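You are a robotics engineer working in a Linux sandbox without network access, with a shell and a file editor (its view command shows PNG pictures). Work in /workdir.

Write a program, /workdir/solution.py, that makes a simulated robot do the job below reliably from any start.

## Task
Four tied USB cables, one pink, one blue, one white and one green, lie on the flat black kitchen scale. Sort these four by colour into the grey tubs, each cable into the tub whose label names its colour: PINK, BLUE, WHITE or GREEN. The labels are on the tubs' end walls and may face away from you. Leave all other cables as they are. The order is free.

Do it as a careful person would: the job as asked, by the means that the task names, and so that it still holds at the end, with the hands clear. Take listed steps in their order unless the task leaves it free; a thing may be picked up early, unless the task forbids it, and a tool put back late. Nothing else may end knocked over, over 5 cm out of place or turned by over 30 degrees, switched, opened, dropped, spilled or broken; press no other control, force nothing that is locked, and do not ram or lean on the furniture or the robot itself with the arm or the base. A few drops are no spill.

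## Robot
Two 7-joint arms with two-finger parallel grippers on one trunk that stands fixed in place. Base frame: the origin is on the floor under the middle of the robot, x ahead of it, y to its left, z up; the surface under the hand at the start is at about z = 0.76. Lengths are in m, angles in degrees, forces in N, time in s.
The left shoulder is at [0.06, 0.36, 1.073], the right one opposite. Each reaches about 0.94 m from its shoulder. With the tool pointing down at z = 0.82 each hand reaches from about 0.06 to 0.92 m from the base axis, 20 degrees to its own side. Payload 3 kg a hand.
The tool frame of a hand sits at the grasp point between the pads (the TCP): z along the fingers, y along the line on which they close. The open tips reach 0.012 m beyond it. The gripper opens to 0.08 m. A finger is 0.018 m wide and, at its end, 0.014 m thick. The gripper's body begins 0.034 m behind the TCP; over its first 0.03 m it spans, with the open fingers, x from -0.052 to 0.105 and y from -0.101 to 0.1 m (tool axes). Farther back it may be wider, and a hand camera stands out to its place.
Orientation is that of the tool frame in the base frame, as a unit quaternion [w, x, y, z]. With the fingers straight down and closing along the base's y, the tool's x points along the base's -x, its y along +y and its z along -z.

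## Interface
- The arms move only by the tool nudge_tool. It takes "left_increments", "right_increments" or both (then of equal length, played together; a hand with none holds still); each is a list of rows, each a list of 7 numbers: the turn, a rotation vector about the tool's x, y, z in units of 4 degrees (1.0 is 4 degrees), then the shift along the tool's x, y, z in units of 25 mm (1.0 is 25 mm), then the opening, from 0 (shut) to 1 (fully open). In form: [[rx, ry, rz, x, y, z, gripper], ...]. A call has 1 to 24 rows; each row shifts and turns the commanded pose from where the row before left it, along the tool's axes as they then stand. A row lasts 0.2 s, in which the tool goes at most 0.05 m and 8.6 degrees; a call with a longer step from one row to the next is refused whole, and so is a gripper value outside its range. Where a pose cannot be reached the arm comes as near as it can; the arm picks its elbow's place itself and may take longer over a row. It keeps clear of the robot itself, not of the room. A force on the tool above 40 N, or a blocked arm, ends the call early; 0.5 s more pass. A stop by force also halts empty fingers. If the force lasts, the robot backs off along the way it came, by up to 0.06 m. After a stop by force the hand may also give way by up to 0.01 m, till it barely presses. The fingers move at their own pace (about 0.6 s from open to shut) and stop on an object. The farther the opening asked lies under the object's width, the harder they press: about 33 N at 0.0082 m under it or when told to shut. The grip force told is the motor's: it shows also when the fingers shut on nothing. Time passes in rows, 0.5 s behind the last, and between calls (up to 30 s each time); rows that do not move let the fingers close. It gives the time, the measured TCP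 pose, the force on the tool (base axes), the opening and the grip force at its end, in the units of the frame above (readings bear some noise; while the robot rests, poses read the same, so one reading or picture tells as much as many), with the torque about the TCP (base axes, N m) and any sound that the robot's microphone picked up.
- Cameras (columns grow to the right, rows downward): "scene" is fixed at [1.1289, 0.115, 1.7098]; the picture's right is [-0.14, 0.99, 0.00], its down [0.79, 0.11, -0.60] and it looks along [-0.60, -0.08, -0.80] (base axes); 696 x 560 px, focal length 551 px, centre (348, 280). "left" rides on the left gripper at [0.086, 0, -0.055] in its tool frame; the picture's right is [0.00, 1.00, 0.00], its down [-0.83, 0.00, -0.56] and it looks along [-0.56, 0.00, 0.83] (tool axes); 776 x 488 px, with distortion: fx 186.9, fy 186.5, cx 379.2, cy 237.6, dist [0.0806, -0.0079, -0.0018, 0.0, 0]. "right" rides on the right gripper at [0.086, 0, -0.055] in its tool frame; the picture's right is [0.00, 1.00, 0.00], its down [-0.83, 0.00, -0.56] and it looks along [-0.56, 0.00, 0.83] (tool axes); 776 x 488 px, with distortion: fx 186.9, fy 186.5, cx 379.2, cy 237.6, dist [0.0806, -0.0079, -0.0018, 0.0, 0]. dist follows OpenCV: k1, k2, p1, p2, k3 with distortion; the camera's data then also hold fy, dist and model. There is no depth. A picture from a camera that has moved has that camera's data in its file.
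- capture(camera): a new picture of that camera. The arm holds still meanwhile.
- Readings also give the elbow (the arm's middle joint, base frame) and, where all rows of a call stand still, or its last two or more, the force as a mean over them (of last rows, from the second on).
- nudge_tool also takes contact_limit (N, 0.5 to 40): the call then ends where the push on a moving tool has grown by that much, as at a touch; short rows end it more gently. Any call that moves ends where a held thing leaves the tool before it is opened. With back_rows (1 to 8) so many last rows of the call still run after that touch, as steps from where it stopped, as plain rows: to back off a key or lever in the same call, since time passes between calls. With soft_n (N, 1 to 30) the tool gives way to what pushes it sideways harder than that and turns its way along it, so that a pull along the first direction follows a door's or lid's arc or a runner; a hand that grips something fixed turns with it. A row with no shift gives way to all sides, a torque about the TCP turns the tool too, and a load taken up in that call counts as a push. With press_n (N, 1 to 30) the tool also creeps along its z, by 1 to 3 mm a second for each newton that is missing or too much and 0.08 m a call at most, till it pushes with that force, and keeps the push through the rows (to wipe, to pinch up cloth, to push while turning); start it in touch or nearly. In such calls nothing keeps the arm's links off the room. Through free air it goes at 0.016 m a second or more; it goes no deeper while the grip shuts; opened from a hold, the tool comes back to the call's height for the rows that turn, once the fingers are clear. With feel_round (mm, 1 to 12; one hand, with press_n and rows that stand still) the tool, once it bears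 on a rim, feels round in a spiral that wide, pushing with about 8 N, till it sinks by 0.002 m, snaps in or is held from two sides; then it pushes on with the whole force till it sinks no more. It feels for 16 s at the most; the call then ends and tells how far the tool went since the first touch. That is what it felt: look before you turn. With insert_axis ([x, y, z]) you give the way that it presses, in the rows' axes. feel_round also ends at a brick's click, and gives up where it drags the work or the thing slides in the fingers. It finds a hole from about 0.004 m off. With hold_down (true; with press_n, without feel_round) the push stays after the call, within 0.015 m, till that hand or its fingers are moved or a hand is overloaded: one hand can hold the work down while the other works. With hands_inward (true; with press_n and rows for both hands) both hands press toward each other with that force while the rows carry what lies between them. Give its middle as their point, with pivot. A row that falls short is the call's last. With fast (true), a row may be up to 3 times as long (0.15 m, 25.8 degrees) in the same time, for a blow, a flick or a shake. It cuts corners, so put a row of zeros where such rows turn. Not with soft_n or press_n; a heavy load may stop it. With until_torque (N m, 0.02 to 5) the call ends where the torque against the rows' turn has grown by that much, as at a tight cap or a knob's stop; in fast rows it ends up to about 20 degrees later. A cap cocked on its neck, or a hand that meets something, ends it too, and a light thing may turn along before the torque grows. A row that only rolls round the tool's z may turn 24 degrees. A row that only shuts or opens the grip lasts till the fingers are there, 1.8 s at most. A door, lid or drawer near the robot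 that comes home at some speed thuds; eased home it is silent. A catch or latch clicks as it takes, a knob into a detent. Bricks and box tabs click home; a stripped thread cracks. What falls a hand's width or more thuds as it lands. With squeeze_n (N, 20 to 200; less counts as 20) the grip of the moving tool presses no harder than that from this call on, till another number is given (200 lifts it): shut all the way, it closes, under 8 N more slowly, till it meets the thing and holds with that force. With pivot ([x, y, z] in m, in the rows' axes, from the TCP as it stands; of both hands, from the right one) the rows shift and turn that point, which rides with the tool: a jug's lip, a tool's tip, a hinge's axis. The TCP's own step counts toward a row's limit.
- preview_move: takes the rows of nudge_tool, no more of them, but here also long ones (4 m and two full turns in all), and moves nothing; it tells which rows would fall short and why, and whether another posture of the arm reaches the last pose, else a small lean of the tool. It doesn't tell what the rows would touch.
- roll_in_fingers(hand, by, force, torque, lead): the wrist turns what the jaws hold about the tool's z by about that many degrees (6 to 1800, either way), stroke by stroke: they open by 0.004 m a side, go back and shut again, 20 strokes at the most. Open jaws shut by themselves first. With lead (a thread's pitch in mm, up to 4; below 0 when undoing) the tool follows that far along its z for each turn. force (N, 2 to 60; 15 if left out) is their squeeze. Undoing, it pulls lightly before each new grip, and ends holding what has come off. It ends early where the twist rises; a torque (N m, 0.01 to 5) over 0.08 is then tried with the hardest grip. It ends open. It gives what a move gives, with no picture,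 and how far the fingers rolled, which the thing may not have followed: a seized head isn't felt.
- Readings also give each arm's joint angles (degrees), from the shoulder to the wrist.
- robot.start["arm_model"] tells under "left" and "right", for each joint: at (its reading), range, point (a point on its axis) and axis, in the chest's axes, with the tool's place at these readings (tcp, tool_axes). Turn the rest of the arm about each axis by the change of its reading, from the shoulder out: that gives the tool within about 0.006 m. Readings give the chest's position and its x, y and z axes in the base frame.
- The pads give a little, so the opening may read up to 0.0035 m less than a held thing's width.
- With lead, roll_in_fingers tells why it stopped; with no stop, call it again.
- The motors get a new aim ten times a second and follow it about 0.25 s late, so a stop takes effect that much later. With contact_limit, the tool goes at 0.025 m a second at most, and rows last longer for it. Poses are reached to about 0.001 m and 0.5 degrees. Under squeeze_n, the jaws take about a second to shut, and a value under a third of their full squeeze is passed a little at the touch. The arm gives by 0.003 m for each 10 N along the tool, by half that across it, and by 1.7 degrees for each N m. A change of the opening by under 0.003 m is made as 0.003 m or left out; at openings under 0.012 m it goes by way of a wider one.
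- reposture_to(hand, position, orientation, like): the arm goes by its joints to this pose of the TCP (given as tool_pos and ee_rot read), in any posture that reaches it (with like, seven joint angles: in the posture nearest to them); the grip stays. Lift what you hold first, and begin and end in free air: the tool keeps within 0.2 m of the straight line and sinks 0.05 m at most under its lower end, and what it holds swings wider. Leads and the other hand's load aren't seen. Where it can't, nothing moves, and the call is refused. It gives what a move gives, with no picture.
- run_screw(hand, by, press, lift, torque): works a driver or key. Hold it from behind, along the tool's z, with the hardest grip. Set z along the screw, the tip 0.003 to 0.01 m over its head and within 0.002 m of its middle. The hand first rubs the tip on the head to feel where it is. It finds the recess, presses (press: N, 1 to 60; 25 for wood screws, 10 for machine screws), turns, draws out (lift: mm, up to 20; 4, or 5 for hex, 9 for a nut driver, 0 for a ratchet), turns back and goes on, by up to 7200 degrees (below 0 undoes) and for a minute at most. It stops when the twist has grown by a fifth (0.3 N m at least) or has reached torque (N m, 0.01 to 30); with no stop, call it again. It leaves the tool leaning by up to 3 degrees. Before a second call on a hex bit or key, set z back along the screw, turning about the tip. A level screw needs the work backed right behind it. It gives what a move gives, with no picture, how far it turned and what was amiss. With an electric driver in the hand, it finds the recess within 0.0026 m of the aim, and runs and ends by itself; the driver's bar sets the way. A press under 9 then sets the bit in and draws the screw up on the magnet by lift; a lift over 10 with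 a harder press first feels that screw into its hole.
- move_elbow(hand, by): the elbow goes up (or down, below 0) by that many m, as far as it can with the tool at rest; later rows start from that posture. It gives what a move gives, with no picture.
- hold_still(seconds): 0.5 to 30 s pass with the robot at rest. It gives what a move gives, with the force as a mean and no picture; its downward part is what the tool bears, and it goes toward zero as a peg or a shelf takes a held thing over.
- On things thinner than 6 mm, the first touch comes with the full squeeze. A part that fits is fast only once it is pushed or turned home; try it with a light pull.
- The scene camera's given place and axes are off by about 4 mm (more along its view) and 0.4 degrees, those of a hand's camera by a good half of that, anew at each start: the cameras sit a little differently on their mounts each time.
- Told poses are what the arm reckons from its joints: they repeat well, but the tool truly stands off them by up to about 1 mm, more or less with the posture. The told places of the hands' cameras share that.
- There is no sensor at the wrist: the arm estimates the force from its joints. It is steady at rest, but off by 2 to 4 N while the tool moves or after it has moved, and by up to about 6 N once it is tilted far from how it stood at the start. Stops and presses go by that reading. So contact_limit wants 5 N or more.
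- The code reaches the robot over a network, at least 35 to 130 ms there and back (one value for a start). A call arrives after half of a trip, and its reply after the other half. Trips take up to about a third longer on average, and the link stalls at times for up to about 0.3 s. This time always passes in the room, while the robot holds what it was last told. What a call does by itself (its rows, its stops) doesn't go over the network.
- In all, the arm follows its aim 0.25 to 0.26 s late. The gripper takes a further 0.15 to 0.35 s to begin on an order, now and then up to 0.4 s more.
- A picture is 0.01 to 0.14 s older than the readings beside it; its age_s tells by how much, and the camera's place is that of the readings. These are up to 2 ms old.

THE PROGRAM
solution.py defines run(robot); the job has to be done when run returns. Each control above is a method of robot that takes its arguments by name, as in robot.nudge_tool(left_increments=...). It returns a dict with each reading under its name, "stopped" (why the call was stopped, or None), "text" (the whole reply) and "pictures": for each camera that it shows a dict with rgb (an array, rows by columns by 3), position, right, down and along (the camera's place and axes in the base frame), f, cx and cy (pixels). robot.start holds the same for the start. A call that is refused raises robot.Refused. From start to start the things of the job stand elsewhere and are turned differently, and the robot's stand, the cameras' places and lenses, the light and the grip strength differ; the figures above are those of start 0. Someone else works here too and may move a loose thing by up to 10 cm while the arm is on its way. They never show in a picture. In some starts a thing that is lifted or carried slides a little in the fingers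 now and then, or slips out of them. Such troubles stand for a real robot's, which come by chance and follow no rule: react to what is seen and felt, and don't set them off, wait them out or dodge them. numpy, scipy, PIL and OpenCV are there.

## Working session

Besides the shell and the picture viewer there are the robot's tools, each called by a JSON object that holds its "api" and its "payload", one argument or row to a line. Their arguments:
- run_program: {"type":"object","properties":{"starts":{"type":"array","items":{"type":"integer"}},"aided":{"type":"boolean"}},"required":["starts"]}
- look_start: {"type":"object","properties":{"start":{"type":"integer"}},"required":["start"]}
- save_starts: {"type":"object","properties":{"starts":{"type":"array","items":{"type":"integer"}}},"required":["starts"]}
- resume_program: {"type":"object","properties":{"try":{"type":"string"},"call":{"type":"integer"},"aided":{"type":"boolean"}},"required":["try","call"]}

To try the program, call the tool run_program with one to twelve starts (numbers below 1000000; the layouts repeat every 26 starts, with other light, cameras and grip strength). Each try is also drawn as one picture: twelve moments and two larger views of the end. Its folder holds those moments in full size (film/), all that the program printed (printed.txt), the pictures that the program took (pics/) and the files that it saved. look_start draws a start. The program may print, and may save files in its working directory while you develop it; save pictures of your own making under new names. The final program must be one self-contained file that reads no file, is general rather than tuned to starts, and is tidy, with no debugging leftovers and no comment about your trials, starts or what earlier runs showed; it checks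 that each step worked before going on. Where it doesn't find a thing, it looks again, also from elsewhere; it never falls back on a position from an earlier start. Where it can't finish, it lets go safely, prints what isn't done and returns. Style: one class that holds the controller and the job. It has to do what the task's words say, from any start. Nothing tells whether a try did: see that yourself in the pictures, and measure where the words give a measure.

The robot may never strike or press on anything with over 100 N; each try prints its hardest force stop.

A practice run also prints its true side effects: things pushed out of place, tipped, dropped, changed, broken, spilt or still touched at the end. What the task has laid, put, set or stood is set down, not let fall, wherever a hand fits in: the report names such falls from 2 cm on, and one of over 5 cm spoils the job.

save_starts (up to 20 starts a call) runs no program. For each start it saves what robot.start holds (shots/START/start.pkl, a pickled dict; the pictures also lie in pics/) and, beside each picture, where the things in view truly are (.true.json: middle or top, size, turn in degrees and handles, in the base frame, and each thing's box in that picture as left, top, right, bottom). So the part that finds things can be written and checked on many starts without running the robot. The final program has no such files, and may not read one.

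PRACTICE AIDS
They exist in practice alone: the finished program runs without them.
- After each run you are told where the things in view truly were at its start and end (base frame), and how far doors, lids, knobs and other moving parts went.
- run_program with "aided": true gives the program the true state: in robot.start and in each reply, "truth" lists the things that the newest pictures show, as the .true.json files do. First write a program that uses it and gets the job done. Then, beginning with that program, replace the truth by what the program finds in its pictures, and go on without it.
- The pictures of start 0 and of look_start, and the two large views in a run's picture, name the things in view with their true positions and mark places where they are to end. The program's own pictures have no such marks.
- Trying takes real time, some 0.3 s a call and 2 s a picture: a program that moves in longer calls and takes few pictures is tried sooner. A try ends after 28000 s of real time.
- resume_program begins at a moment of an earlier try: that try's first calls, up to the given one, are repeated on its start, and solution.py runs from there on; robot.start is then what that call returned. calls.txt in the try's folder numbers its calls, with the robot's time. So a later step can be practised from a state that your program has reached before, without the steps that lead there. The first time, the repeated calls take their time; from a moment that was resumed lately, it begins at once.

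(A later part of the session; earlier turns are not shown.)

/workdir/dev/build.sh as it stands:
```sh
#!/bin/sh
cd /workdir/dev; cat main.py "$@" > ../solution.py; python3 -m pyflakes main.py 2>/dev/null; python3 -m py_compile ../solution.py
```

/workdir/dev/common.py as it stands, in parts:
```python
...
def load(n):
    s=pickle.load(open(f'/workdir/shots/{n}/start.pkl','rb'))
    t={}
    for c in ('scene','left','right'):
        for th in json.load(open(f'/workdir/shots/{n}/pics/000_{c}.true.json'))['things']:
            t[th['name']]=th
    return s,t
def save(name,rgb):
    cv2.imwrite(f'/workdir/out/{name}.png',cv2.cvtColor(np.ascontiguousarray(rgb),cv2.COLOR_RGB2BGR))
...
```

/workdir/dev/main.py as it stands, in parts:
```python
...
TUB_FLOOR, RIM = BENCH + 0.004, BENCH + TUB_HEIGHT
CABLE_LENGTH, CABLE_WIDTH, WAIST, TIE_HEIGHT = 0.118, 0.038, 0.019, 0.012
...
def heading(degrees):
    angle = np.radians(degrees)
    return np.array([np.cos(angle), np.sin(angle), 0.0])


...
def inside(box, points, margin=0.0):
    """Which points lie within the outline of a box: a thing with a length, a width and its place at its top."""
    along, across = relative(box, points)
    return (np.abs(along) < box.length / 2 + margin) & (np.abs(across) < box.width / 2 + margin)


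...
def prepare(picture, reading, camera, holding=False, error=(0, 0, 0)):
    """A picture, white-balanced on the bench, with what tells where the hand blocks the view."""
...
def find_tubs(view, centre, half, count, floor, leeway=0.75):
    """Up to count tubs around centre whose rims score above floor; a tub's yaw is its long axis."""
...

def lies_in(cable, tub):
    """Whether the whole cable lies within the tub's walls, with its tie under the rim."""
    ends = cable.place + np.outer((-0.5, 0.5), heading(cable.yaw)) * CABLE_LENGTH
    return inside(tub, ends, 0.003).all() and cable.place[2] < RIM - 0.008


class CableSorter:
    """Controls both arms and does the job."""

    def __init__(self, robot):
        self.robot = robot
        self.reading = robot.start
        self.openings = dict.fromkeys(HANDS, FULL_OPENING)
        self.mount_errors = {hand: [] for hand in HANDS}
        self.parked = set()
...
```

View /tmp/z.png

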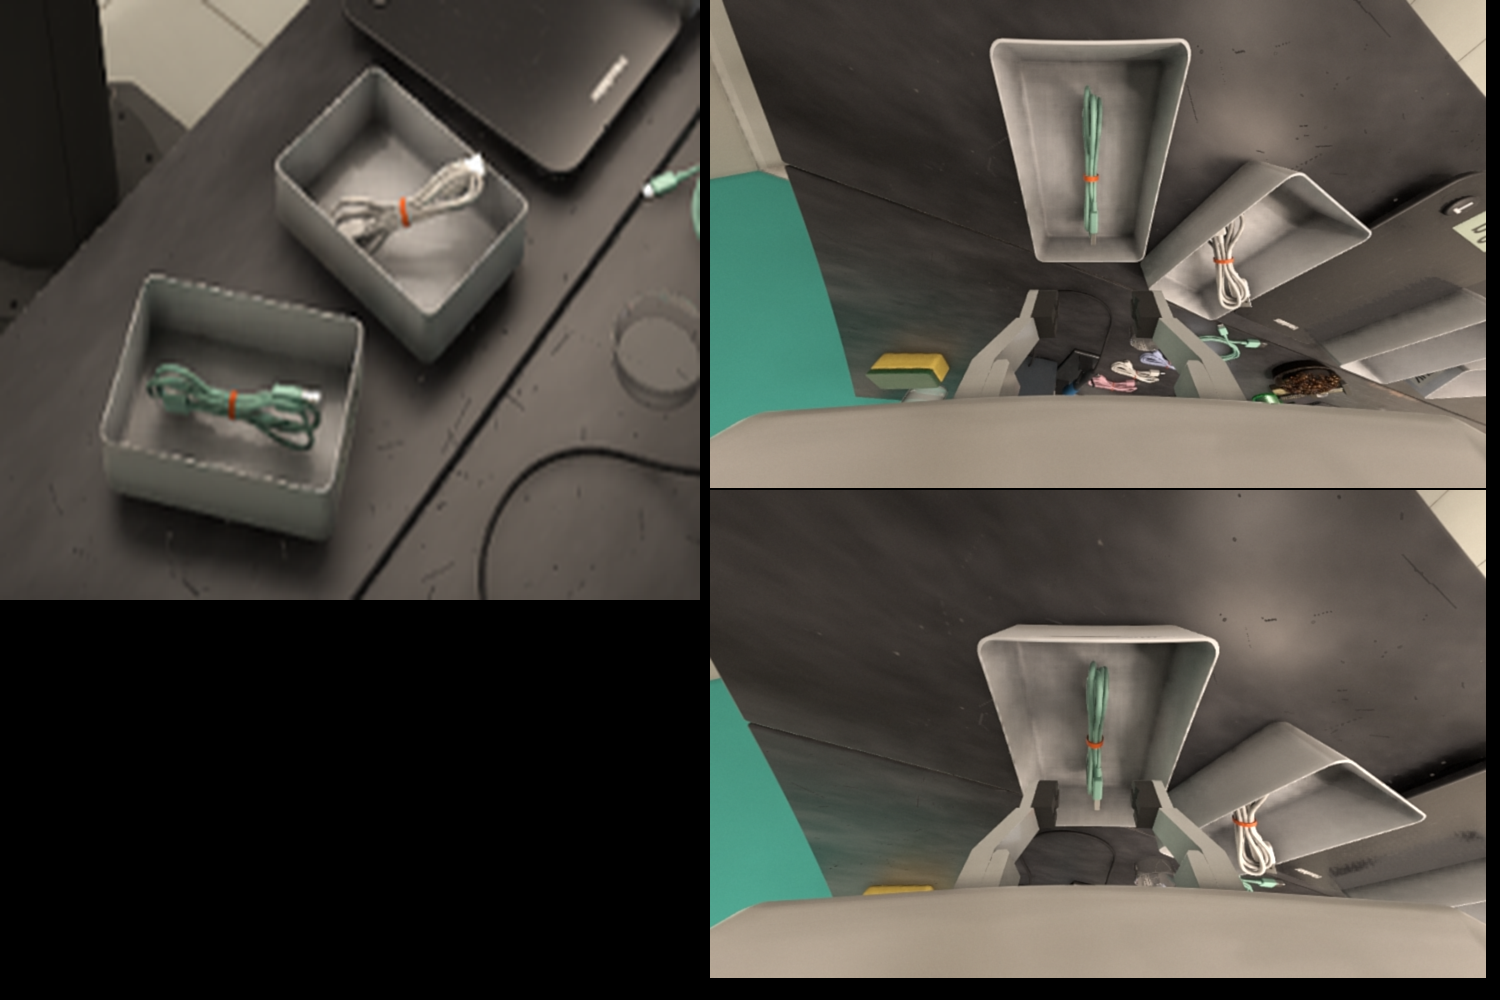

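```bash
cd /workdir/dev; python3 - <<'E'
s=open('main.py').read()
old=s[s.index('def lies_in('):s.index('class CableSorter')]
new='''def lies_in(cable, tub):
    """Whether the cable lies within the tub's walls: flat on its floor, or else under the rim and leaning on none."""
    flat = cable.place[2] < TUB_FLOOR + TIE_HEIGHT + 0.005
    sizes = np.array([CABLE_LENGTH * heading(cable.yaw), (0 if flat else CABLE_WIDTH) * heading(cable.yaw + 90)])
    corners = cable.place + np.array(list(itertools.product((-0.5, 0.5), repeat=2))) @ sizes
    return inside(tub, corners, 0.003 if flat else -0.003).all() and cable.place[2] < RIM - 0.008


'''
open('main.py','w').write(s.replace(old,new))
E
awk 'length>120' main.py
python3 - <<'E'
import sys; sys.path.insert(0,'/workdir/dev')
import main as m, numpy as np, ast, re
T=m.Thing
tub=T(place=np.array([.662,-.18,.805]),yaw=-95,length=m.TUB_LENGTH,width=m.TUB_WIDTH)
print('leaning',m.lies_in(T(place=np.array([.668,-.18,.796]),yaw=-137),tub))
print('edge',m.lies_in(T(place=np.array([.660,-.182,.791]),yaw=-94),tub))
print('flat',m.lies_in(T(place=np.array([.660,-.182,.776]),yaw=-94),tub))
src=open('/workdir/dev/main.py').read()
tree=ast.parse(src)
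names=set()
for n in ast.walk(tree):
    if isinstance(n,(ast.FunctionDef,ast.ClassDef)): names.add(n.name)
    if isinstance(n,ast.Name) and isinstance(n.ctx,ast.Store): names.add(n.id)
    if isinstance(n,ast.Attribute) and isinstance(n.ctx,ast.Store): names.add(n.attr)
print([n for n in names if len(re.findall(r'\b'+n+r'\b',src))<2])
E
./build.sh; cmp main.py ../solution.py && echo clean
```

```text
leaning False
edge True
flat True
['__init__']
clean
```

{"api": "run_program", "payload": {
  "starts": [2002,2003,2004,2005,2006,2007,2008,2009,2010,2011,2012,2013],
  "aided": false
}}

```text
start 2002: the program ran to its end; ended at 160 s after 118 calls; force stops 0; side effects: none; picture: runs/019_start2002/film.png
truly, at the start (base frame, m): pink tied USB cable middle [0.545, 0.001, 0.786], turned -90.0 degrees; tub marked PINK middle [0.652, 0.415, 0.782], turned 59.0 degrees; blue tied USB cable middle [0.6, 0.0, 0.785], turned -90.0 degrees; tub marked BLUE middle [0.65, 0.234, 0.782], turned 176.0 degrees; white tied USB cable middle [0.656, 0.001, 0.785], turned -90.0 degrees; tub marked WHITE middle [0.665, -0.202, 0.782], turned -106.0 degrees; green tied USB cable middle [0.711, 0.0, 0.785], turned -90.0 degrees; tub marked GREEN middle [0.617, -0.366, 0.782], turned 5.0 degrees; kitchen scale tare button middle [0.544, -0.055, 0.779], slid to -0.0 (shut 0.0, open 0.002); kitchen scale middle [0.63, 0.0, 0.769], turned -90.0 degrees; copper wool tip cleaner middle [0.82, 0.193, 0.776], turned -90.0 degrees; holder jaw middle [0.854, 0.267, 0.776], slid to -0.0 (shut 0.0, open 0.03)
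truly, at the end (base frame, m): pink tied USB cable middle [0.648, 0.413, 0.771], turned -33.0 degrees; tub marked PINK middle [0.652, 0.415, 0.782], turned 59.0 degrees; blue tied USB cable middle [0.647, 0.235, 0.771], turned -94.0 degrees; tub marked BLUE middle [0.65, 0.234, 0.782], turned 176.0 degrees; white tied USB cable middle [0.667, -0.203, 0.771], turned -20.0 degrees; tub marked WHITE middle [0.665, -0.202, 0.782], turned -106.0 degrees; green tied USB cable middle [0.617, -0.367, 0.771], turned -85.0 degrees; tub marked GREEN middle [0.617, -0.366, 0.782], turned 5.0 degrees
truly, parts that move: kitchen scale tare button slides from 0 (shut) to 2 (open) mm: -0 at the start, -0 to -0 on the way, -0 at the end; holder jaw slides from 0 (shut) to 30 (open) mm: -0 at the start, -0 to -0 on the way, -0 at the end
Done: each of the four cables lies in its tub.

start 2003: the program ran to its end; ended at 144 s after 113 calls; force stops 0; side effects: none; picture: runs/019_start2003/film.png
truly, at the start (base frame, m): pink tied USB cable middle [0.545, 0.001, 0.786], turned -90.0 degrees; tub marked PINK middle [0.625, 0.365, 0.782], turned 14.0 degrees; blue tied USB cable middle [0.6, 0.0, 0.785], turned -90.0 degrees; tub marked BLUE middle [0.657, 0.181, 0.782], turned 8.0 degrees; white tied USB cable middle [0.656, 0.001, 0.785], turned -90.0 degrees; tub marked WHITE middle [0.65, -0.18, 0.782], turned -90.0 degrees; green tied USB cable middle [0.715, -0.011, 0.785], turned -82.0 degrees; tub marked GREEN middle [0.689, -0.352, 0.782], turned 115.0 degrees; kitchen scale tare button middle [0.544, -0.055, 0.779], slid to -0.0 (shut 0.0, open 0.002); kitchen scale middle [0.63, 0.0, 0.769], turned -90.0 degrees; copper wool tip cleaner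 middle [0.82, 0.193, 0.776], turned -90.0 degrees; green wide USB plug middle [0.791, 0.045, 0.763], turned 114.0 degrees; holder jaw middle [0.854, 0.267, 0.776], slid to -0.0 (shut 0.0, open 0.03); circuit board holder middle [0.855, 0.267, 0.769], turned -112.0 degrees; rosin dish middle [0.862, 0.323, 0.763], turned -90.0 degrees; green small USB plug middle [0.787, -0.034, 0.764], turned -122.0 degrees
truly, at the end (base frame, m): pink tied USB cable middle [0.622, 0.365, 0.771], turned -76.0 degrees; tub marked PINK middle [0.625, 0.365, 0.782], turned 14.0 degrees; blue tied USB cable middle [0.65, 0.181, 0.771], turned -83.0 degrees; tub marked BLUE middle [0.657, 0.181, 0.782], turned 8.0 degrees; white tied USB cable middle [0.648, -0.18, 0.771], turned -2.0 degrees; tub marked WHITE middle [0.65, -0.18, 0.782], turned -90.0 degrees; green tied USB cable middle [0.689, -0.355, 0.771], turned -154.0 degrees; tub marked GREEN middle [0.689, -0.352, 0.782], turned 115.0 degrees
truly, parts that move: kitchen scale tare button slides from 0 (shut) to 2 (open) mm: -0 at the start, -0 to -0 on the way, -0 at the end; holder jaw slides from 0 (shut) to 30 (open) mm: -0 at the start, -0 to -0 on the way, -0 at the end; soldering station switch turns from -12 (shut) to 12 (open) degrees: -12 at the start, -12 to -12 on the way, -12 at the end; soldering heat dial turns from 0 (shut) to 270 (open) degrees: 0 at the start, 0 to 0 on the way, 0 at the end; lamp shade turns from -25 (shut) to 35 (open) degrees: -0 at the start, -0 to -0 on the way, -0 at the end
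Done: each of the four cables lies in its tub.

start 2004: the program ran to its end; ended at 140 s after 110 calls; force stops 0; side effects: none; picture: runs/019_start2004/film.png
truly, at the start (base frame, m): pink tied USB cable middle [0.545, 0.001, 0.786], turned -90.0 degrees; tub marked PINK middle [0.678, 0.369, 0.782], turned 55.0 degrees; blue tied USB cable middle [0.6, 0.0, 0.785], turned -90.0 degrees; tub marked BLUE middle [0.65, 0.18, 0.782], turned -90.0 degrees; white tied USB cable middle [0.656, 0.001, 0.785], turned -90.0 degrees; tub marked WHITE middle [0.65, -0.18, 0.782], turned -90.0 degrees; green tied USB cable middle [0.711, 0.001, 0.785], turned -90.0 degrees; tub marked GREEN middle [0.636, -0.342, 0.782], turned -104.0 degrees; kitchen scale tare button middle [0.544, -0.055, 0.779], slid to -0.0 (shut 0.0, open 0.002); kitchen scale middle [0.63, 0.0, 0.769], turned -90.0 degrees; green small USB plug middle [0.787, -0.034, 0.764], turned -122.0 degrees; glass dipping dish middle [0.85, -0.135, 0.77], turned -90.0 degrees
truly, at the end (base frame, m): pink tied USB cable middle [0.675, 0.367, 0.771], turned -36.0 degrees; tub marked PINK middle [0.678, 0.369, 0.782], turned 55.0 degrees; blue tied USB cable middle [0.65, 0.182, 0.771], turned 180.0 degrees; tub marked BLUE middle [0.65, 0.18, 0.782], turned -90.0 degrees; white tied USB cable middle [0.65, -0.181, 0.771], turned -1.0 degrees; tub marked WHITE middle [0.65, -0.18, 0.782], turned -90.0 degrees; green tied USB cable middle [0.636, -0.343, 0.771], turned -11.0 degrees; tub marked GREEN middle [0.636, -0.342, 0.782], turned -104.0 degrees
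truly, parts that move: kitchen scale tare button slides from 0 (shut) to 2 (open) mm: -0 at the start, -0 to -0 on the way, -0 at the end; holder jaw slides from 0 (shut) to 30 (open) mm: -0 at the start, -0 to -0 on the way, -0 at the end
Done: each of the four cables lies in its tub.

start 2005: the program ran to its end; ended at 146 s after 109 calls; force stops 0; side effects: none; picture: runs/019_start2005/film.png
truly, at the start (base frame, m): pink tied USB cable middle [0.545, -0.049, 0.786], turned -90.0 degrees; tub marked PINK middle [0.642, 0.305, 0.782], turned -72.0 degrees; blue tied USB cable middle [0.6, -0.05, 0.785], turned -90.0 degrees; tub marked BLUE middle [0.654, 0.152, 0.782], turned 97.0 degrees; white tied USB cable middle [0.656, -0.049, 0.785], turned -90.0 degrees; tub marked WHITE middle [0.682, -0.24, 0.782], turned -80.0 degrees; green tied USB cable middle [0.711, -0.05, 0.785], turned -90.0 degrees; tub marked GREEN middle [0.65, -0.38, 0.782], turned -90.0 degrees; copper wool tip cleaner middle [0.82, 0.143, 0.776], turned -90.0 degrees; holder jaw middle [0.854, 0.217, 0.776], slid to -0.0 (shut 0.0, open 0.03); circuit board holder middle [0.855, 0.217, 0.769], turned -112.0 degrees; rosin dish middle [0.861, 0.273, 0.763], turned -90.0 degrees; kitchen scale tare button middle [0.544, -0.105, 0.779], slid to -0.0 (shut 0.0, open 0.002); lamp shade middle [1.025, 0.238, 0.984], turned to -0.0 degrees (shut -25.0, open 35.0); copper wire spool middle [0.909, 0.364, 0.775], turned -90.0 degrees; paste pot lid middle [0.951, 0.266, 0.784], turned -90.0 degrees
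truly, at the end (base frame, m): pink tied USB cable middle [0.642, 0.309, 0.771], turned -163.0 degrees; tub marked PINK middle [0.642, 0.305, 0.782], turned -72.0 degrees; blue tied USB cable middle [0.654, 0.154, 0.771], turned -173.0 degrees; tub marked BLUE middle [0.654, 0.152, 0.782], turned 97.0 degrees; white tied USB cable middle [0.685, -0.238, 0.771], turned -173.0 degrees; tub marked WHITE middle [0.682, -0.24, 0.782], turned -80.0 degrees; green tied USB cable middle [0.653, -0.382, 0.771], turned 2.0 degrees; tub marked GREEN middle [0.65, -0.38, 0.782], turned -90.0 degrees; kitchen scale tare button middle [0.544, -0.105, 0.779], slid to -0.0 (shut 0.0, open 0.002)
truly, parts that move: holder jaw slides from 0 (shut) to 30 (open) mm: -0 at the start, -0 to -0 on the way, -0 at the end; kitchen scale tare button slides from 0 (shut) to 2 (open) mm: -0 at the start, -0 to -0 on the way, -0 at the end; lamp shade turns from -25 (shut) to 35 (open) degrees: -0 at the start, -0 to -0 on the way, -0 at the end
Done: each of the four cables lies in its tub.

start 2006: the program ran to its end; ended at 155 s after 119 calls; force stops 0; side effects: none; picture: runs/019_start2006/film.png
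truly, at the start (base frame, m): pink tied USB cable middle [0.54, 0.068, 0.785], turned -91.0 degrees; tub marked PINK middle [0.661, 0.427, 0.782], turned 69.0 degrees; blue tied USB cable middle [0.6, 0.05, 0.785], turned -90.0 degrees; tub marked BLUE middle [0.621, 0.221, 0.782], turned -96.0 degrees; white tied USB cable middle [0.656, 0.051, 0.785], turned -90.0 degrees; tub marked WHITE middle [0.65, -0.13, 0.782], turned -90.0 degrees; green tied USB cable middle [0.711, 0.05, 0.785], turned -90.0 degrees; tub marked GREEN middle [0.642, -0.284, 0.782], turned 163.0 degrees; kitchen scale tare button middle [0.544, -0.005, 0.779], slid to -0.0 (shut 0.0, open 0.002); copper wool tip cleaner middle [0.82, 0.243, 0.776], turned -90.0 degrees; kitchen scale middle [0.63, 0.05, 0.769], turned -90.0 degrees; holder jaw middle [0.854, 0.317, 0.776], slid to -0.0 (shut 0.0, open 0.03); soldering iron cord middle [0.895, -0.219, 0.768]; glass dipping dish middle [0.85, -0.085, 0.77], turned -90.0 degrees; circuit board holder middle [0.855, 0.317, 0.769], turned -112.0 degrees; green wide USB plug middle [0.791, 0.095, 0.763], turned 114.0 degrees
truly, at the end (base frame, m): pink tied USB cable middle [0.657, 0.425, 0.771], turned -22.0 degrees; tub marked PINK middle [0.661, 0.427, 0.782], turned 69.0 degrees; blue tied USB cable middle [0.62, 0.219, 0.771], turned -6.0 degrees; tub marked BLUE middle [0.621, 0.221, 0.782], turned -96.0 degrees; white tied USB cable middle [0.65, -0.131, 0.771], turned -3.0 degrees; tub marked WHITE middle [0.65, -0.13, 0.782], turned -90.0 degrees; green tied USB cable middle [0.642, -0.285, 0.771], turned -105.0 degrees; tub marked GREEN middle [0.642, -0.284, 0.782], turned 163.0 degrees
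truly, parts that move: kitchen scale tare button slides from 0 (shut) to 2 (open) mm: -0 at the start, -0 to -0 on the way, -0 at the end; holder jaw slides from 0 (shut) to 30 (open) mm: -0 at the start, -0 to -0 on the way, -0 at the end
Done: each of the four cables lies in its tub.

start 2007: the program ran to its end; ended at 151 s after 115 calls; force stops 0; side effects: none; picture: runs/019_start2007/film.png
truly, at the start (base frame, m): pink tied USB cable middle [0.543, 0.028, 0.785], turned 96.0 degrees; tub marked PINK middle [0.628, 0.324, 0.782], turned -100.0 degrees; blue tied USB cable middle [0.6, 0.0, 0.785], turned -90.0 degrees; tub marked BLUE middle [0.635, 0.167, 0.782], turned -83.0 degrees; white tied USB cable middle [0.656, 0.001, 0.785], turned -90.0 degrees; tub marked WHITE middle [0.639, -0.18, 0.782], turned -85.0 degrees; green tied USB cable middle [0.711, 0.0, 0.785], turned -90.0 degrees; tub marked GREEN middle [0.688, -0.343, 0.782], turned -18.0 degrees; kitchen scale tare button middle [0.544, -0.055, 0.779], slid to -0.0 (shut 0.0, open 0.002); kitchen scale middle [0.63, 0.0, 0.769], turned -90.0 degrees; glass dipping dish middle [0.85, -0.135, 0.77], turned -90.0 degrees; green small USB plug middle [0.787, -0.034, 0.764], turned -122.0 degrees; copper wool tip cleaner middle [0.82, 0.193, 0.776], turned -90.0 degrees; soldering iron cord middle [0.895, -0.269, 0.768]; green wide USB plug middle [0.791, 0.045, 0.763], turned 114.0 degrees
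truly, at the end (base frame, m): pink tied USB cable middle [0.628, 0.327, 0.771], turned 171.0 degrees; tub marked PINK middle [0.628, 0.324, 0.782], turned -100.0 degrees; blue tied USB cable middle [0.636, 0.17, 0.771], turned -173.0 degrees; tub marked BLUE middle [0.635, 0.167, 0.782], turned -83.0 degrees; white tied USB cable middle [0.64, -0.178, 0.771], turned -178.0 degrees; tub marked WHITE middle [0.639, -0.18, 0.782], turned -85.0 degrees; green tied USB cable middle [0.687, -0.342, 0.771], turned -106.0 degrees; tub marked GREEN middle [0.688, -0.343, 0.782], turned -18.0 degrees
truly, parts that move: kitchen scale tare button slides from 0 (shut) to 2 (open) mm: -0 at the start, -0 to -0 on the way, -0 at the end; holder jaw slides from 0 (shut) to 30 (open) mm: -0 at the start, -0 to -0 on the way, -0 at the end; soldering station switch turns from -12 (shut) to 12 (open) degrees: -12 at the start, -12 to -12 on the way, -12 at the end
Done: each of the four cables lies in its tub.

start 2008: the program ran to its end; ended at 161 s after 114 calls; force stops 0; side effects: none; picture: runs/019_start2008/film.png
truly, at the start (base frame, m): pink tied USB cable middle [0.595, 0.001, 0.786], turned -90.0 degrees; tub marked PINK middle [0.712, 0.411, 0.782], turned 61.0 degrees; blue tied USB cable middle [0.65, 0.0, 0.785], turned -90.0 degrees; tub marked BLUE middle [0.683, 0.222, 0.782], turned 16.0 degrees; white tied USB cable middle [0.706, 0.001, 0.785], turned -90.0 degrees; tub marked WHITE middle [0.7, -0.18, 0.782], turned -90.0 degrees; green tied USB cable middle [0.761, 0.0, 0.785], turned -90.0 degrees; tub marked GREEN middle [0.709, -0.343, 0.782], turned 61.0 degrees; kitchen scale tare button middle [0.594, -0.055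, 0.779], slid to -0.0 (shut 0.0, open 0.002); kitchen scale middle [0.68, 0.0, 0.769], turned -90.0 degrees; copper wool tip cleaner middle [0.87, 0.193, 0.776], turned -90.0 degrees; glass dipping dish middle [0.9, -0.135, 0.77], turned -90.0 degrees; green wide USB plug middle [0.841, 0.045, 0.763], turned 114.0 degrees; green small USB plug middle [0.837, -0.034, 0.764], turned -122.0 degrees; holder jaw middle [0.904, 0.267, 0.776], slid to -0.0 (shut 0.0, open 0.03); soldering iron cord middle [0.945, -0.269, 0.768]
truly, at the end (base frame, m): pink tied USB cable middle [0.71, 0.412, 0.771], turned -31.0 degrees; tub marked PINK middle [0.712, 0.411, 0.782], turned 61.0 degrees; blue tied USB cable middle [0.682, 0.222, 0.771], turned -73.0 degrees; tub marked BLUE middle [0.683, 0.222, 0.782], turned 16.0 degrees; white tied USB cable middle [0.7, -0.183, 0.771], turned -2.0 degrees; tub marked WHITE middle [0.7, -0.18, 0.782], turned -90.0 degrees; green tied USB cable middle [0.709, -0.346, 0.771], turned -27.0 degrees; tub marked GREEN middle [0.709, -0.343, 0.782], turned 61.0 degrees
truly, parts that move: kitchen scale tare button slides from 0 (shut) to 2 (open) mm: -0 at the start, -0 to -0 on the way, -0 at the end; holder jaw slides from 0 (shut) to 30 (open) mm: -0 at the start, -0 to -0 on the way, -0 at the end; soldering station switch turns from -12 (shut) to 12 (open) degrees: -12 at the start, -12 to -12 on the way, -12 at the end; lamp shade turns from -25 (shut) to 35 (open) degrees: -0 at the start, -0 to -0 on the way, -0 at the end
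Done: each of the four cables lies in its tub.

start 2009: the program ran to its end; ended at 147 s after 117 calls; force stops 0; side effects: none; picture: runs/019_start2009/film.png
truly, at the start (base frame, m): pink tied USB cable middle [0.595, 0.001, 0.786], turned -90.0 degrees; tub marked PINK middle [0.67, 0.4, 0.782], turned -111.0 degrees; blue tied USB cable middle [0.65, 0.0, 0.785], turned -90.0 degrees; tub marked BLUE middle [0.73, 0.185, 0.782], turned 169.0 degrees; white tied USB cable middle [0.706, 0.001, 0.785], turned -90.0 degrees; tub marked WHITE middle [0.7, -0.18, 0.782], turned -90.0 degrees; green tied USB cable middle [0.761, 0.0, 0.785], turned -90.0 degrees; tub marked GREEN middle [0.68, -0.353, 0.782], turned -50.0 degrees; kitchen scale tare button middle [0.594, -0.055, 0.779], slid to -0.0 (shut 0.0, open 0.002); kitchen scale middle [0.68, 0.0, 0.769], turned -90.0 degrees; green small USB plug middle [0.837, -0.034, 0.764], turned -122.0 degrees; glass dipping dish middle [0.9, -0.135, 0.77], turned -90.0 degrees
truly, at the end (base frame, m): pink tied USB cable middle [0.722, 0.357, 0.771], turned -21.0 degrees; tub marked PINK middle [0.725, 0.358, 0.782], turned -111.0 degrees; blue tied USB cable middle [0.729, 0.187, 0.771], turned -100.0 degrees; tub marked BLUE middle [0.73, 0.185, 0.782], turned 169.0 degrees; white tied USB cable middle [0.702, -0.178, 0.771], turned 180.0 degrees; tub marked WHITE middle [0.7, -0.18, 0.782], turned -90.0 degrees; green tied USB cable middle [0.676, -0.348, 0.771], turned -138.0 degrees; tub marked GREEN middle [0.68, -0.353, 0.782], turned -50.0 degrees
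truly, parts that move: kitchen scale tare button slides from 0 (shut) to 2 (open) mm: -0 at the start, -0 to -0 on the way, -0 at the end; holder jaw slides from 0 (shut) to 30 (open) mm: -0 at the start, -0 to -0 on the way, -0 at the end; lamp shade turns from -25 (shut) to 35 (open) degrees: -0 at the start, -0 to -0 on the way, -0 at the end
Done: each of the four cables lies in its tub.

start 2010: the program ran to its end; ended at 154 s after 117 calls; force stops 0; side effects: none; picture: runs/019_start2010/film.png
truly, at the start (base frame, m): pink tied USB cable middle [0.545, 0.001, 0.786], turned -90.0 degrees; tub marked PINK middle [0.644, 0.308, 0.782], turned 46.0 degrees; blue tied USB cable middle [0.6, 0.0, 0.785], turned -90.0 degrees; tub marked BLUE middle [0.66, 0.152, 0.782], turned -91.0 degrees; white tied USB cable middle [0.656, 0.001, 0.785], turned -90.0 degrees; tub marked WHITE middle [0.65, -0.18, 0.782], turned -90.0 degrees; green tied USB cable middle [0.711, 0.0, 0.785], turned -90.0 degrees; tub marked GREEN middle [0.658, -0.347, 0.782], turned 117.0 degrees; kitchen scale tare button middle [0.544, -0.055, 0.779], slid to -0.0 (shut 0.0, open 0.002); kitchen scale middle [0.63, 0.0, 0.769], turned -90.0 degrees; glass dipping dish middle [0.85, -0.135, 0.77], turned -90.0 degrees; green small USB plug middle [0.787, -0.034, 0.764], turned -122.0 degrees; soldering iron cord middle [0.895, -0.269, 0.768]; loose orange rubber ring middle [0.857, -0.076, 0.761]; green untied USB cable middle [0.839, 0.0, 0.764]; blue small USB plug middle [0.904, -0.075, 0.764], turned -112.0 degrees
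truly, at the end (base frame, m): pink tied USB cable middle [0.643, 0.308, 0.771], turned -45.0 degrees; tub marked PINK middle [0.648, 0.311, 0.782], turned 46.0 degrees; blue tied USB cable middle [0.659, 0.15, 0.771], turned -1.0 degrees; tub marked BLUE middle [0.66, 0.152, 0.782], turned -91.0 degrees; white tied USB cable middle [0.651, -0.176, 0.771], turned -1.0 degrees; tub marked WHITE middle [0.65, -0.18, 0.782], turned -90.0 degrees; green tied USB cable middle [0.655, -0.346, 0.771], turned -152.0 degrees; tub marked GREEN middle [0.658, -0.347, 0.782], turned 117.0 degrees
truly, parts that move: kitchen scale tare button slides from 0 (shut) to 2 (open) mm: -0 at the start, -0 to -0 on the way, -0 at the end; holder jaw slides from 0 (shut) to 30 (open) mm: -0 at the start, -0 to -0 on the way, -0 at the end
Done: each of the four cables lies in its tub.

start 2011: the program ran to its end; ended at 136 s after 107 calls; force stops 0; side effects: none; picture: runs/019_start2011/film.png
truly, at the start (base frame, m): pink tied USB cable middle [0.545, 0.051, 0.786], turned -90.0 degrees; tub marked PINK middle [0.674, 0.437, 0.782], turned -164.0 degrees; blue tied USB cable middle [0.6, 0.05, 0.785], turned -90.0 degrees; tub marked BLUE middle [0.661, 0.237, 0.782], turned -176.0 degrees; white tied USB cable middle [0.656, 0.051, 0.785], turned -90.0 degrees; tub marked WHITE middle [0.65, -0.13, 0.782], turned -90.0 degrees; green tied USB cable middle [0.711, 0.05, 0.785], turned -90.0 degrees; tub marked GREEN middle [0.644, -0.302, 0.782], turned -136.0 degrees; kitchen scale tare button middle [0.544, -0.005, 0.779], slid to -0.0 (shut 0.0, open 0.002); kitchen scale middle [0.63, 0.05, 0.769], turned -90.0 degrees
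truly, at the end (base frame, m): pink tied USB cable middle [0.671, 0.437, 0.771], turned -75.0 degrees; tub marked PINK middle [0.674, 0.437, 0.782], turned -164.0 degrees; blue tied USB cable middle [0.657, 0.238, 0.771], turned -86.0 degrees; tub marked BLUE middle [0.661, 0.237, 0.782], turned -176.0 degrees; white tied USB cable middle [0.65, -0.132, 0.771], turned -2.0 degrees; tub marked WHITE middle [0.65, -0.13, 0.782], turned -90.0 degrees; green tied USB cable middle [0.645, -0.301, 0.771], turned -43.0 degrees; tub marked GREEN middle [0.644, -0.302, 0.782], turned -136.0 degrees
truly, parts that move: kitchen scale tare button slides from 0 (shut) to 2 (open) mm: -0 at the start, -0 to -0 on the way, -0 at the end; holder jaw slides from 0 (shut) to 30 (open) mm: -0 at the start, -0 to -0 on the way, -0 at the end
Done: each of the four cables lies in its tub.

start 2012: the program ran to its end; ended at 139 s after 108 calls; force stops 0; side effects: none; picture: runs/019_start2012/film.png
truly, at the start (base frame, m): pink tied USB cable middle [0.545, 0.001, 0.786], turned -90.0 degrees; tub marked PINK middle [0.621, 0.361, 0.782], turned -136.0 degrees; blue tied USB cable middle [0.6, 0.0, 0.785], turned -90.0 degrees; tub marked BLUE middle [0.65, 0.18, 0.782], turned -90.0 degrees; white tied USB cable middle [0.656, 0.001, 0.785], turned -90.0 degrees; tub marked WHITE middle [0.65, -0.18, 0.782], turned -90.0 degrees; green tied USB cable middle [0.711, 0.0, 0.785], turned -90.0 degrees; tub marked GREEN middle [0.645, -0.367, 0.782], turned -163.0 degrees; kitchen scale tare button middle [0.544, -0.055, 0.779], slid to -0.0 (shut 0.0, open 0.002); kitchen scale middle [0.63, 0.0, 0.769], turned -90.0 degrees; copper wool tip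 cleaner middle [0.82, 0.193, 0.776], turned -90.0 degrees; green wide USB plug middle [0.791, 0.045, 0.763], turned 114.0 degrees; holder jaw middle [0.854, 0.267, 0.776], slid to -0.0 (shut 0.0, open 0.03); circuit board holder middle [0.855, 0.267, 0.769], turned -112.0 degrees
truly, at the end (base frame, m): pink tied USB cable middle [0.618, 0.361, 0.771], turned -46.0 degrees; tub marked PINK middle [0.621, 0.361, 0.782], turned -136.0 degrees; blue tied USB cable middle [0.652, 0.179, 0.771], turned -177.0 degrees; tub marked BLUE middle [0.65, 0.18, 0.782], turned -90.0 degrees; white tied USB cable middle [0.652, -0.18, 0.771], turned 179.0 degrees; tub marked WHITE middle [0.65, -0.18, 0.782], turned -90.0 degrees; green tied USB cable middle [0.644, -0.368, 0.771], turned -71.0 degrees; tub marked GREEN middle [0.645, -0.367, 0.782], turned -163.0 degrees
truly, parts that move: kitchen scale tare button slides from 0 (shut) to 2 (open) mm: -0 at the start, -0 to -0 on the way, -0 at the end; holder jaw slides from 0 (shut) to 30 (open) mm: -0 at the start, -0 to -0 on the way, -0 at the end
Done: each of the four cables lies in its tub.

start 2013: the program ran to its end; ended at 147 s after 114 calls; force stops 0; side effects: none; picture: runs/019_start2013/film.png
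truly, at the start (base frame, m): pink tied USB cable middle [0.545, 0.001, 0.786], turned -90.0 degrees; tub marked PINK middle [0.66, 0.432, 0.782], turned -15.0 degrees; blue tied USB cable middle [0.6, 0.0, 0.785], turned -90.0 degrees; tub marked BLUE middle [0.663, 0.237, 0.782], turned 7.0 degrees; white tied USB cable middle [0.656, 0.001, 0.785], turned -90.0 degrees; tub marked WHITE middle [0.65, -0.18, 0.782], turned -90.0 degrees; green tied USB cable middle [0.711, 0.001, 0.785], turned -90.0 degrees; tub marked GREEN middle [0.64, -0.361, 0.782], turned -176.0 degrees; kitchen scale tare button middle [0.544, -0.055, 0.779], slid to -0.0 (shut 0.0, open 0.002); kitchen scale middle [0.63, 0.0, 0.769], turned -90.0 degrees; glass dipping dish middle [0.85, -0.135, 0.77], turned -90.0 degrees; green small USB plug middle [0.787, -0.034, 0.764], turned -122.0 degrees; soldering iron cord middle [0.895, -0.269, 0.768]; green untied USB cable middle [0.839, 0.0, 0.764]; green wide USB plug middle [0.791, 0.045, 0.763], turned 114.0 degrees; blue small USB plug middle [0.904, -0.075, 0.764], turned -112.0 degrees
truly, at the end (base frame, m): pink tied USB cable middle [0.658, 0.435, 0.771], turned -106.0 degrees; tub marked PINK middle [0.66, 0.432, 0.782], turned -15.0 degrees; blue tied USB cable middle [0.66, 0.236, 0.771], turned -83.0 degrees; tub marked BLUE middle [0.663, 0.237, 0.782], turned 7.0 degrees; white tied USB cable middle [0.65, -0.18, 0.771], turned 176.0 degrees; tub marked WHITE middle [0.65, -0.18, 0.782], turned -90.0 degrees; green tied USB cable middle [0.64, -0.362, 0.771], turned -84.0 degrees; tub marked GREEN middle [0.64, -0.361, 0.782], turned -176.0 degrees
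truly, parts that move: kitchen scale tare button slides from 0 (shut) to 2 (open) mm: -0 at the start, -0 to -0 on the way, -0 at the end; holder jaw slides from 0 (shut) to 30 (open) mm: -0 at the start, -0 to -0 on the way, -0 at the end
Done: each of the four cables lies in its tub.
```

```bash
cd /workdir; cat > dev/ends.py <<'E'
import sys,glob
from PIL import Image, ImageDraw
ds=sorted(glob.glob(f'/workdir/runs/{sys.argv[1]}_start*'))
im=Image.new('RGB',(4*420,((len(ds)+3)//4)*380))
for k,d in enumerate(ds):
    a=Image.open(sorted(glob.glob(d+'/film/*.png'))[-1]).convert('RGB'); w,h=a.size
    c=a.crop((int(w*.28),int(h*.22),int(w*.78),int(h*.95))).resize((420,380),Image.LANCZOS)
    ImageDraw.Draw(c).text((4,4),d.split('start')[-1],fill=(255,255,0))
    im.paste(c,(420*(k%4),380*(k//4)))
im.save('/tmp/ends.png')
E
python3 dev/ends.py 019; grep -il "left the tool\|stopped" runs/019_*/calls.txt; sed -n 1,60p runs/019_start2010/calls.txt | cut -c1-170
```

```text
1 5.4 s nudge_tool
2 10.8 s nudge_tool
3 11.9 s nudge_tool
4 12.0 s capture
5 17.9 s nudge_tool
6 19.0 s nudge_tool
7 19.1 s capture
8 20.5 s nudge_tool
9 22.6 s nudge_tool
10 25.8 s nudge_tool
11 25.9 s capture
12 27.1 s nudge_tool
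13 27.2 s capture
14 28.2 s nudge_tool
15 30.6 s nudge_tool
16 31.7 s nudge_tool
17 32.7 s nudge_tool
18 35.0 s nudge_tool
19 35.8 s nudge_tool
20 37.7 s nudge_tool
21 37.8 s capture
22 38.8 s nudge_tool
23 38.9 s capture
24 39.9 s nudge_tool
25 43.4 s nudge_tool
26 44.3 s nudge_tool
27 45.3 s nudge_tool
28 46.0 s nudge_tool
29 47.0 s nudge_tool
30 47.0 s capture
31 48.2 s nudge_tool
32 48.3 s capture
33 51.1 s nudge_tool
34 51.1 s capture
35 52.2 s nudge_tool
36 52.3 s capture
37 53.1 s nudge_tool
38 55.4 s nudge_tool
39 56.5 s nudge_tool
40 57.5 s nudge_tool
41 59.0 s nudge_tool
42 62.0 s nudge_tool
43 62.0 s capture
44 63.0 s nudge_tool
45 63.1 s capture
46 64.1 s nudge_tool
47 68.0 s nudge_tool
48 69.1 s nudge_tool
49 70.1 s nudge_tool
50 71.0 s nudge_tool
51 71.1 s capture
52 72.1 s nudge_tool
53 72.2 s capture
54 73.4 s nudge_tool
55 76.5 s nudge_tool
56 79.9 s nudge_tool
57 79.9 s capture
58 81.2 s nudge_tool
59 81.2 s capture
60 82.4 s nudge_tool
```

View /tmp/ends.png

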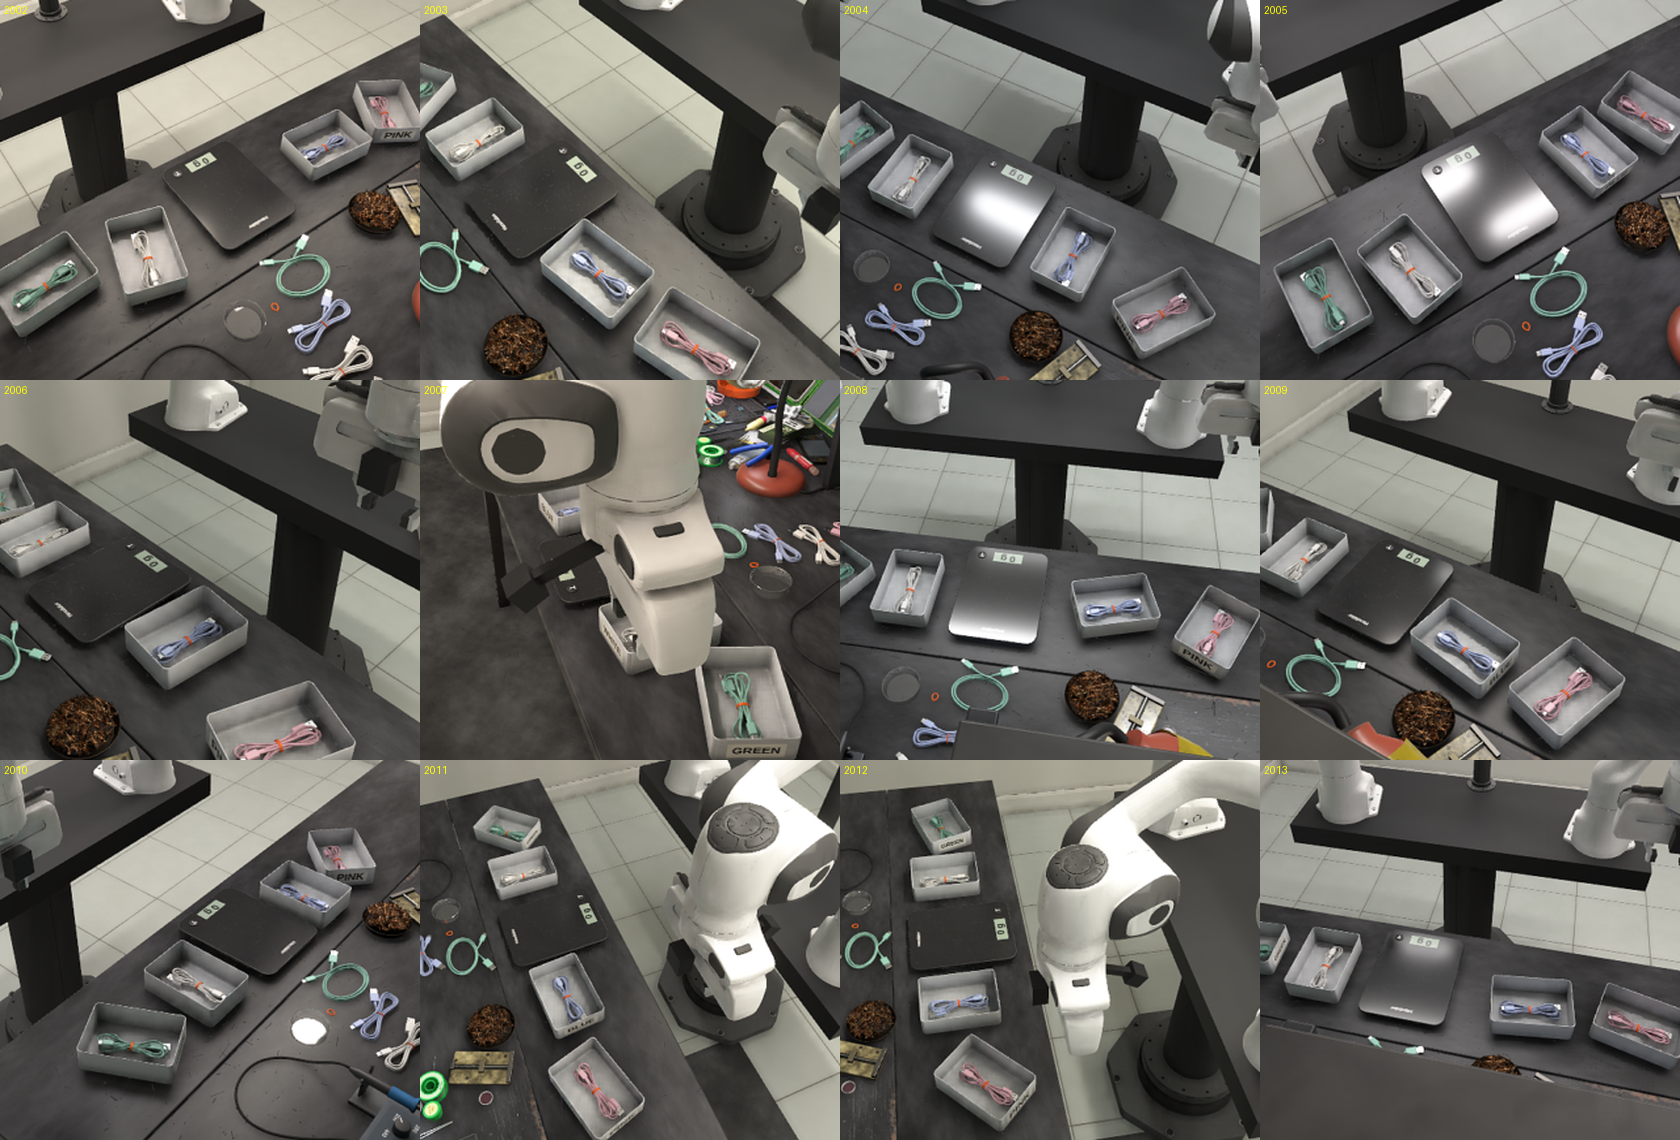

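View /workdir/runs/019_start2009/film.png

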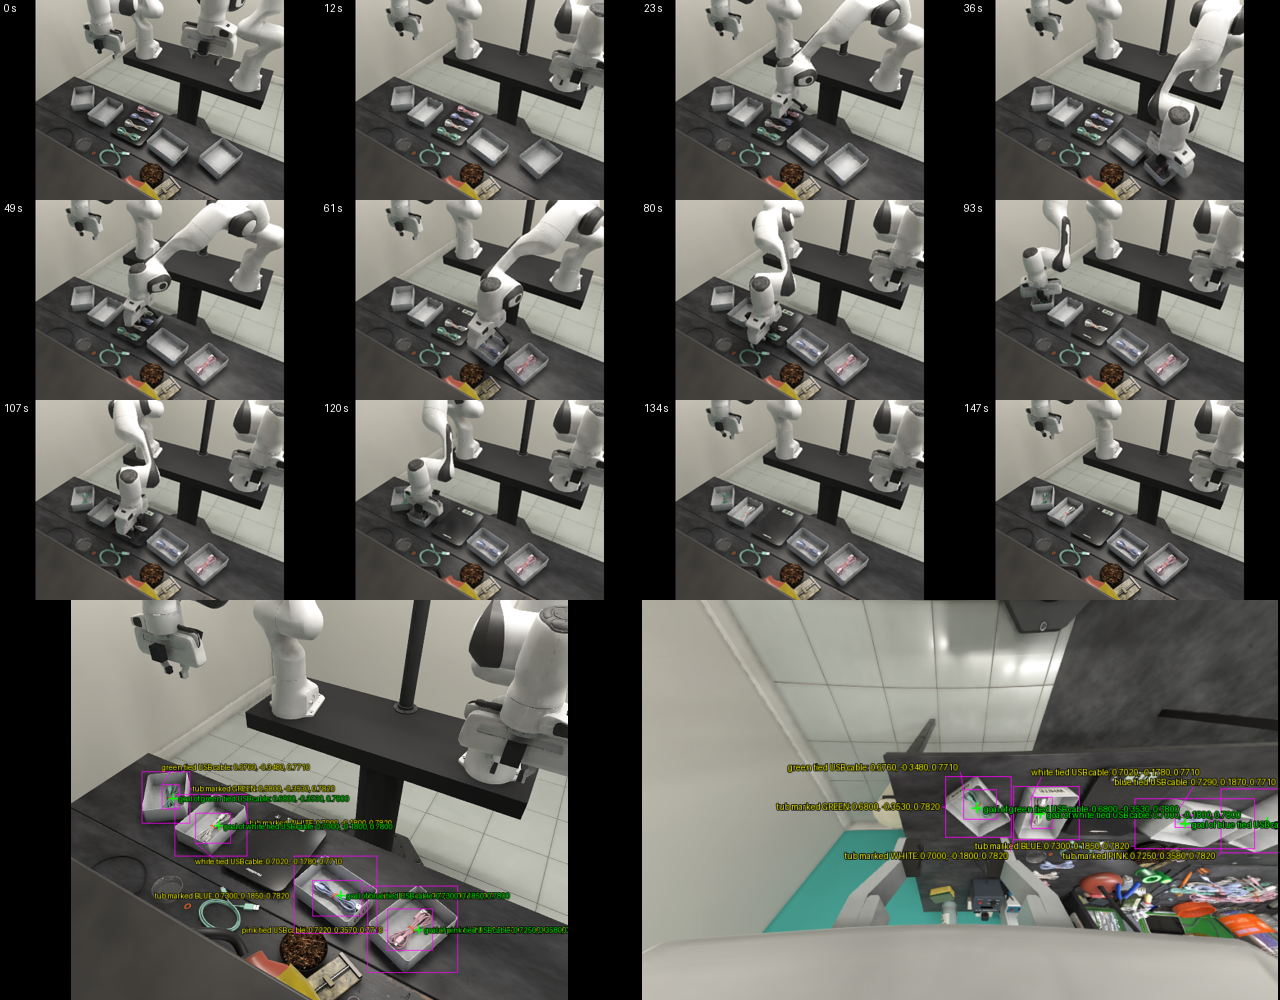

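```bash
cd /workdir/dev; cat ../runs/019_start2010/pics/004_left.json | head -c 900; echo; python3 - <<'E'
import sys,glob,json,numpy as np
sys.path.insert(0,'/workdir/dev')
import main as m
from PIL import Image
for f in sorted(glob.glob('/workdir/runs/019_start2010/pics/*left.png')):
    j=json.load(open(f[:-4]+'.json'))
    j=j.get('camera',j) if isinstance(j.get('camera'),dict) else j
    pic={k:(np.array(v) if isinstance(v,list) else v) for k,v in j.items()}
    pic['rgb']=np.array(Image.open(f).convert('RGB'))
    try:
        v=m.prepare(pic,None,'scene')
        t=m.find_tubs(v,np.array([.645,.31,.805]),(.02,.02),1,.5)
        print(f[-12:],np.round(pic['position'],3),[(np.round(x.place,4),round(x.yaw),round(float(x.score),2)) for x in t])
    except Exception as e: print(f[-12:],e)
E
```

```text
000_left.png [0.391 0.201 1.159] [(array([0.639, 0.314, 0.805]), 136, 0.84)]
015_left.png [0.548 0.044 0.945] []
017_left.png [0.548 0.085 0.89 ] []
027_left.png [0.58  0.369 0.902] [(array([0.642, 0.313, 0.805]), 136, 0.56)]
029_left.png [0.579 0.368 0.903] [(array([0.642, 0.314, 0.805]), 136, 0.56)]
037_left.png [0.61  0.339 0.945] [(array([0.647, 0.317, 0.805]), 136, 0.89)]
039_left.png [0.584 0.37  0.89 ] []
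042_left.png [0.598 0.044 0.945] []
044_left.png [0.605 0.086 0.889] []
053_left.png [0.572 0.154 0.904] [(array([0.6461, 0.3169, 0.805 ]), 136, 0.57)]
055_left.png [0.572 0.152 0.905] [(array([0.6461, 0.3169, 0.805 ]), 136, 0.58)]
062_left.png [0.614 0.154 0.946] [(array([0.645, 0.316, 0.805]), 136, 0.67)]
064_left.png [0.573 0.154 0.89 ] [(array([0.6504, 0.3221, 0.805 ]), 136, 0.69)]
132_left.png [0.614 0.156 0.946] [(array([0.6442, 0.3172, 0.805 ]), 136, 0.69)]
134_left.png [0.572 0.154 0.89 ] [(array([0.6503, 0.3212, 0.805 ]), 136, 0.67)]
136_left.png [0.611 0.342 0.946] [(array([0.647, 0.317, 0.805]), 136, 0.78)]
138_left.png [0.583 0.37  0.891] []cat: ../runs/019_start2010/pics/004_left.json: No such file or directory
```

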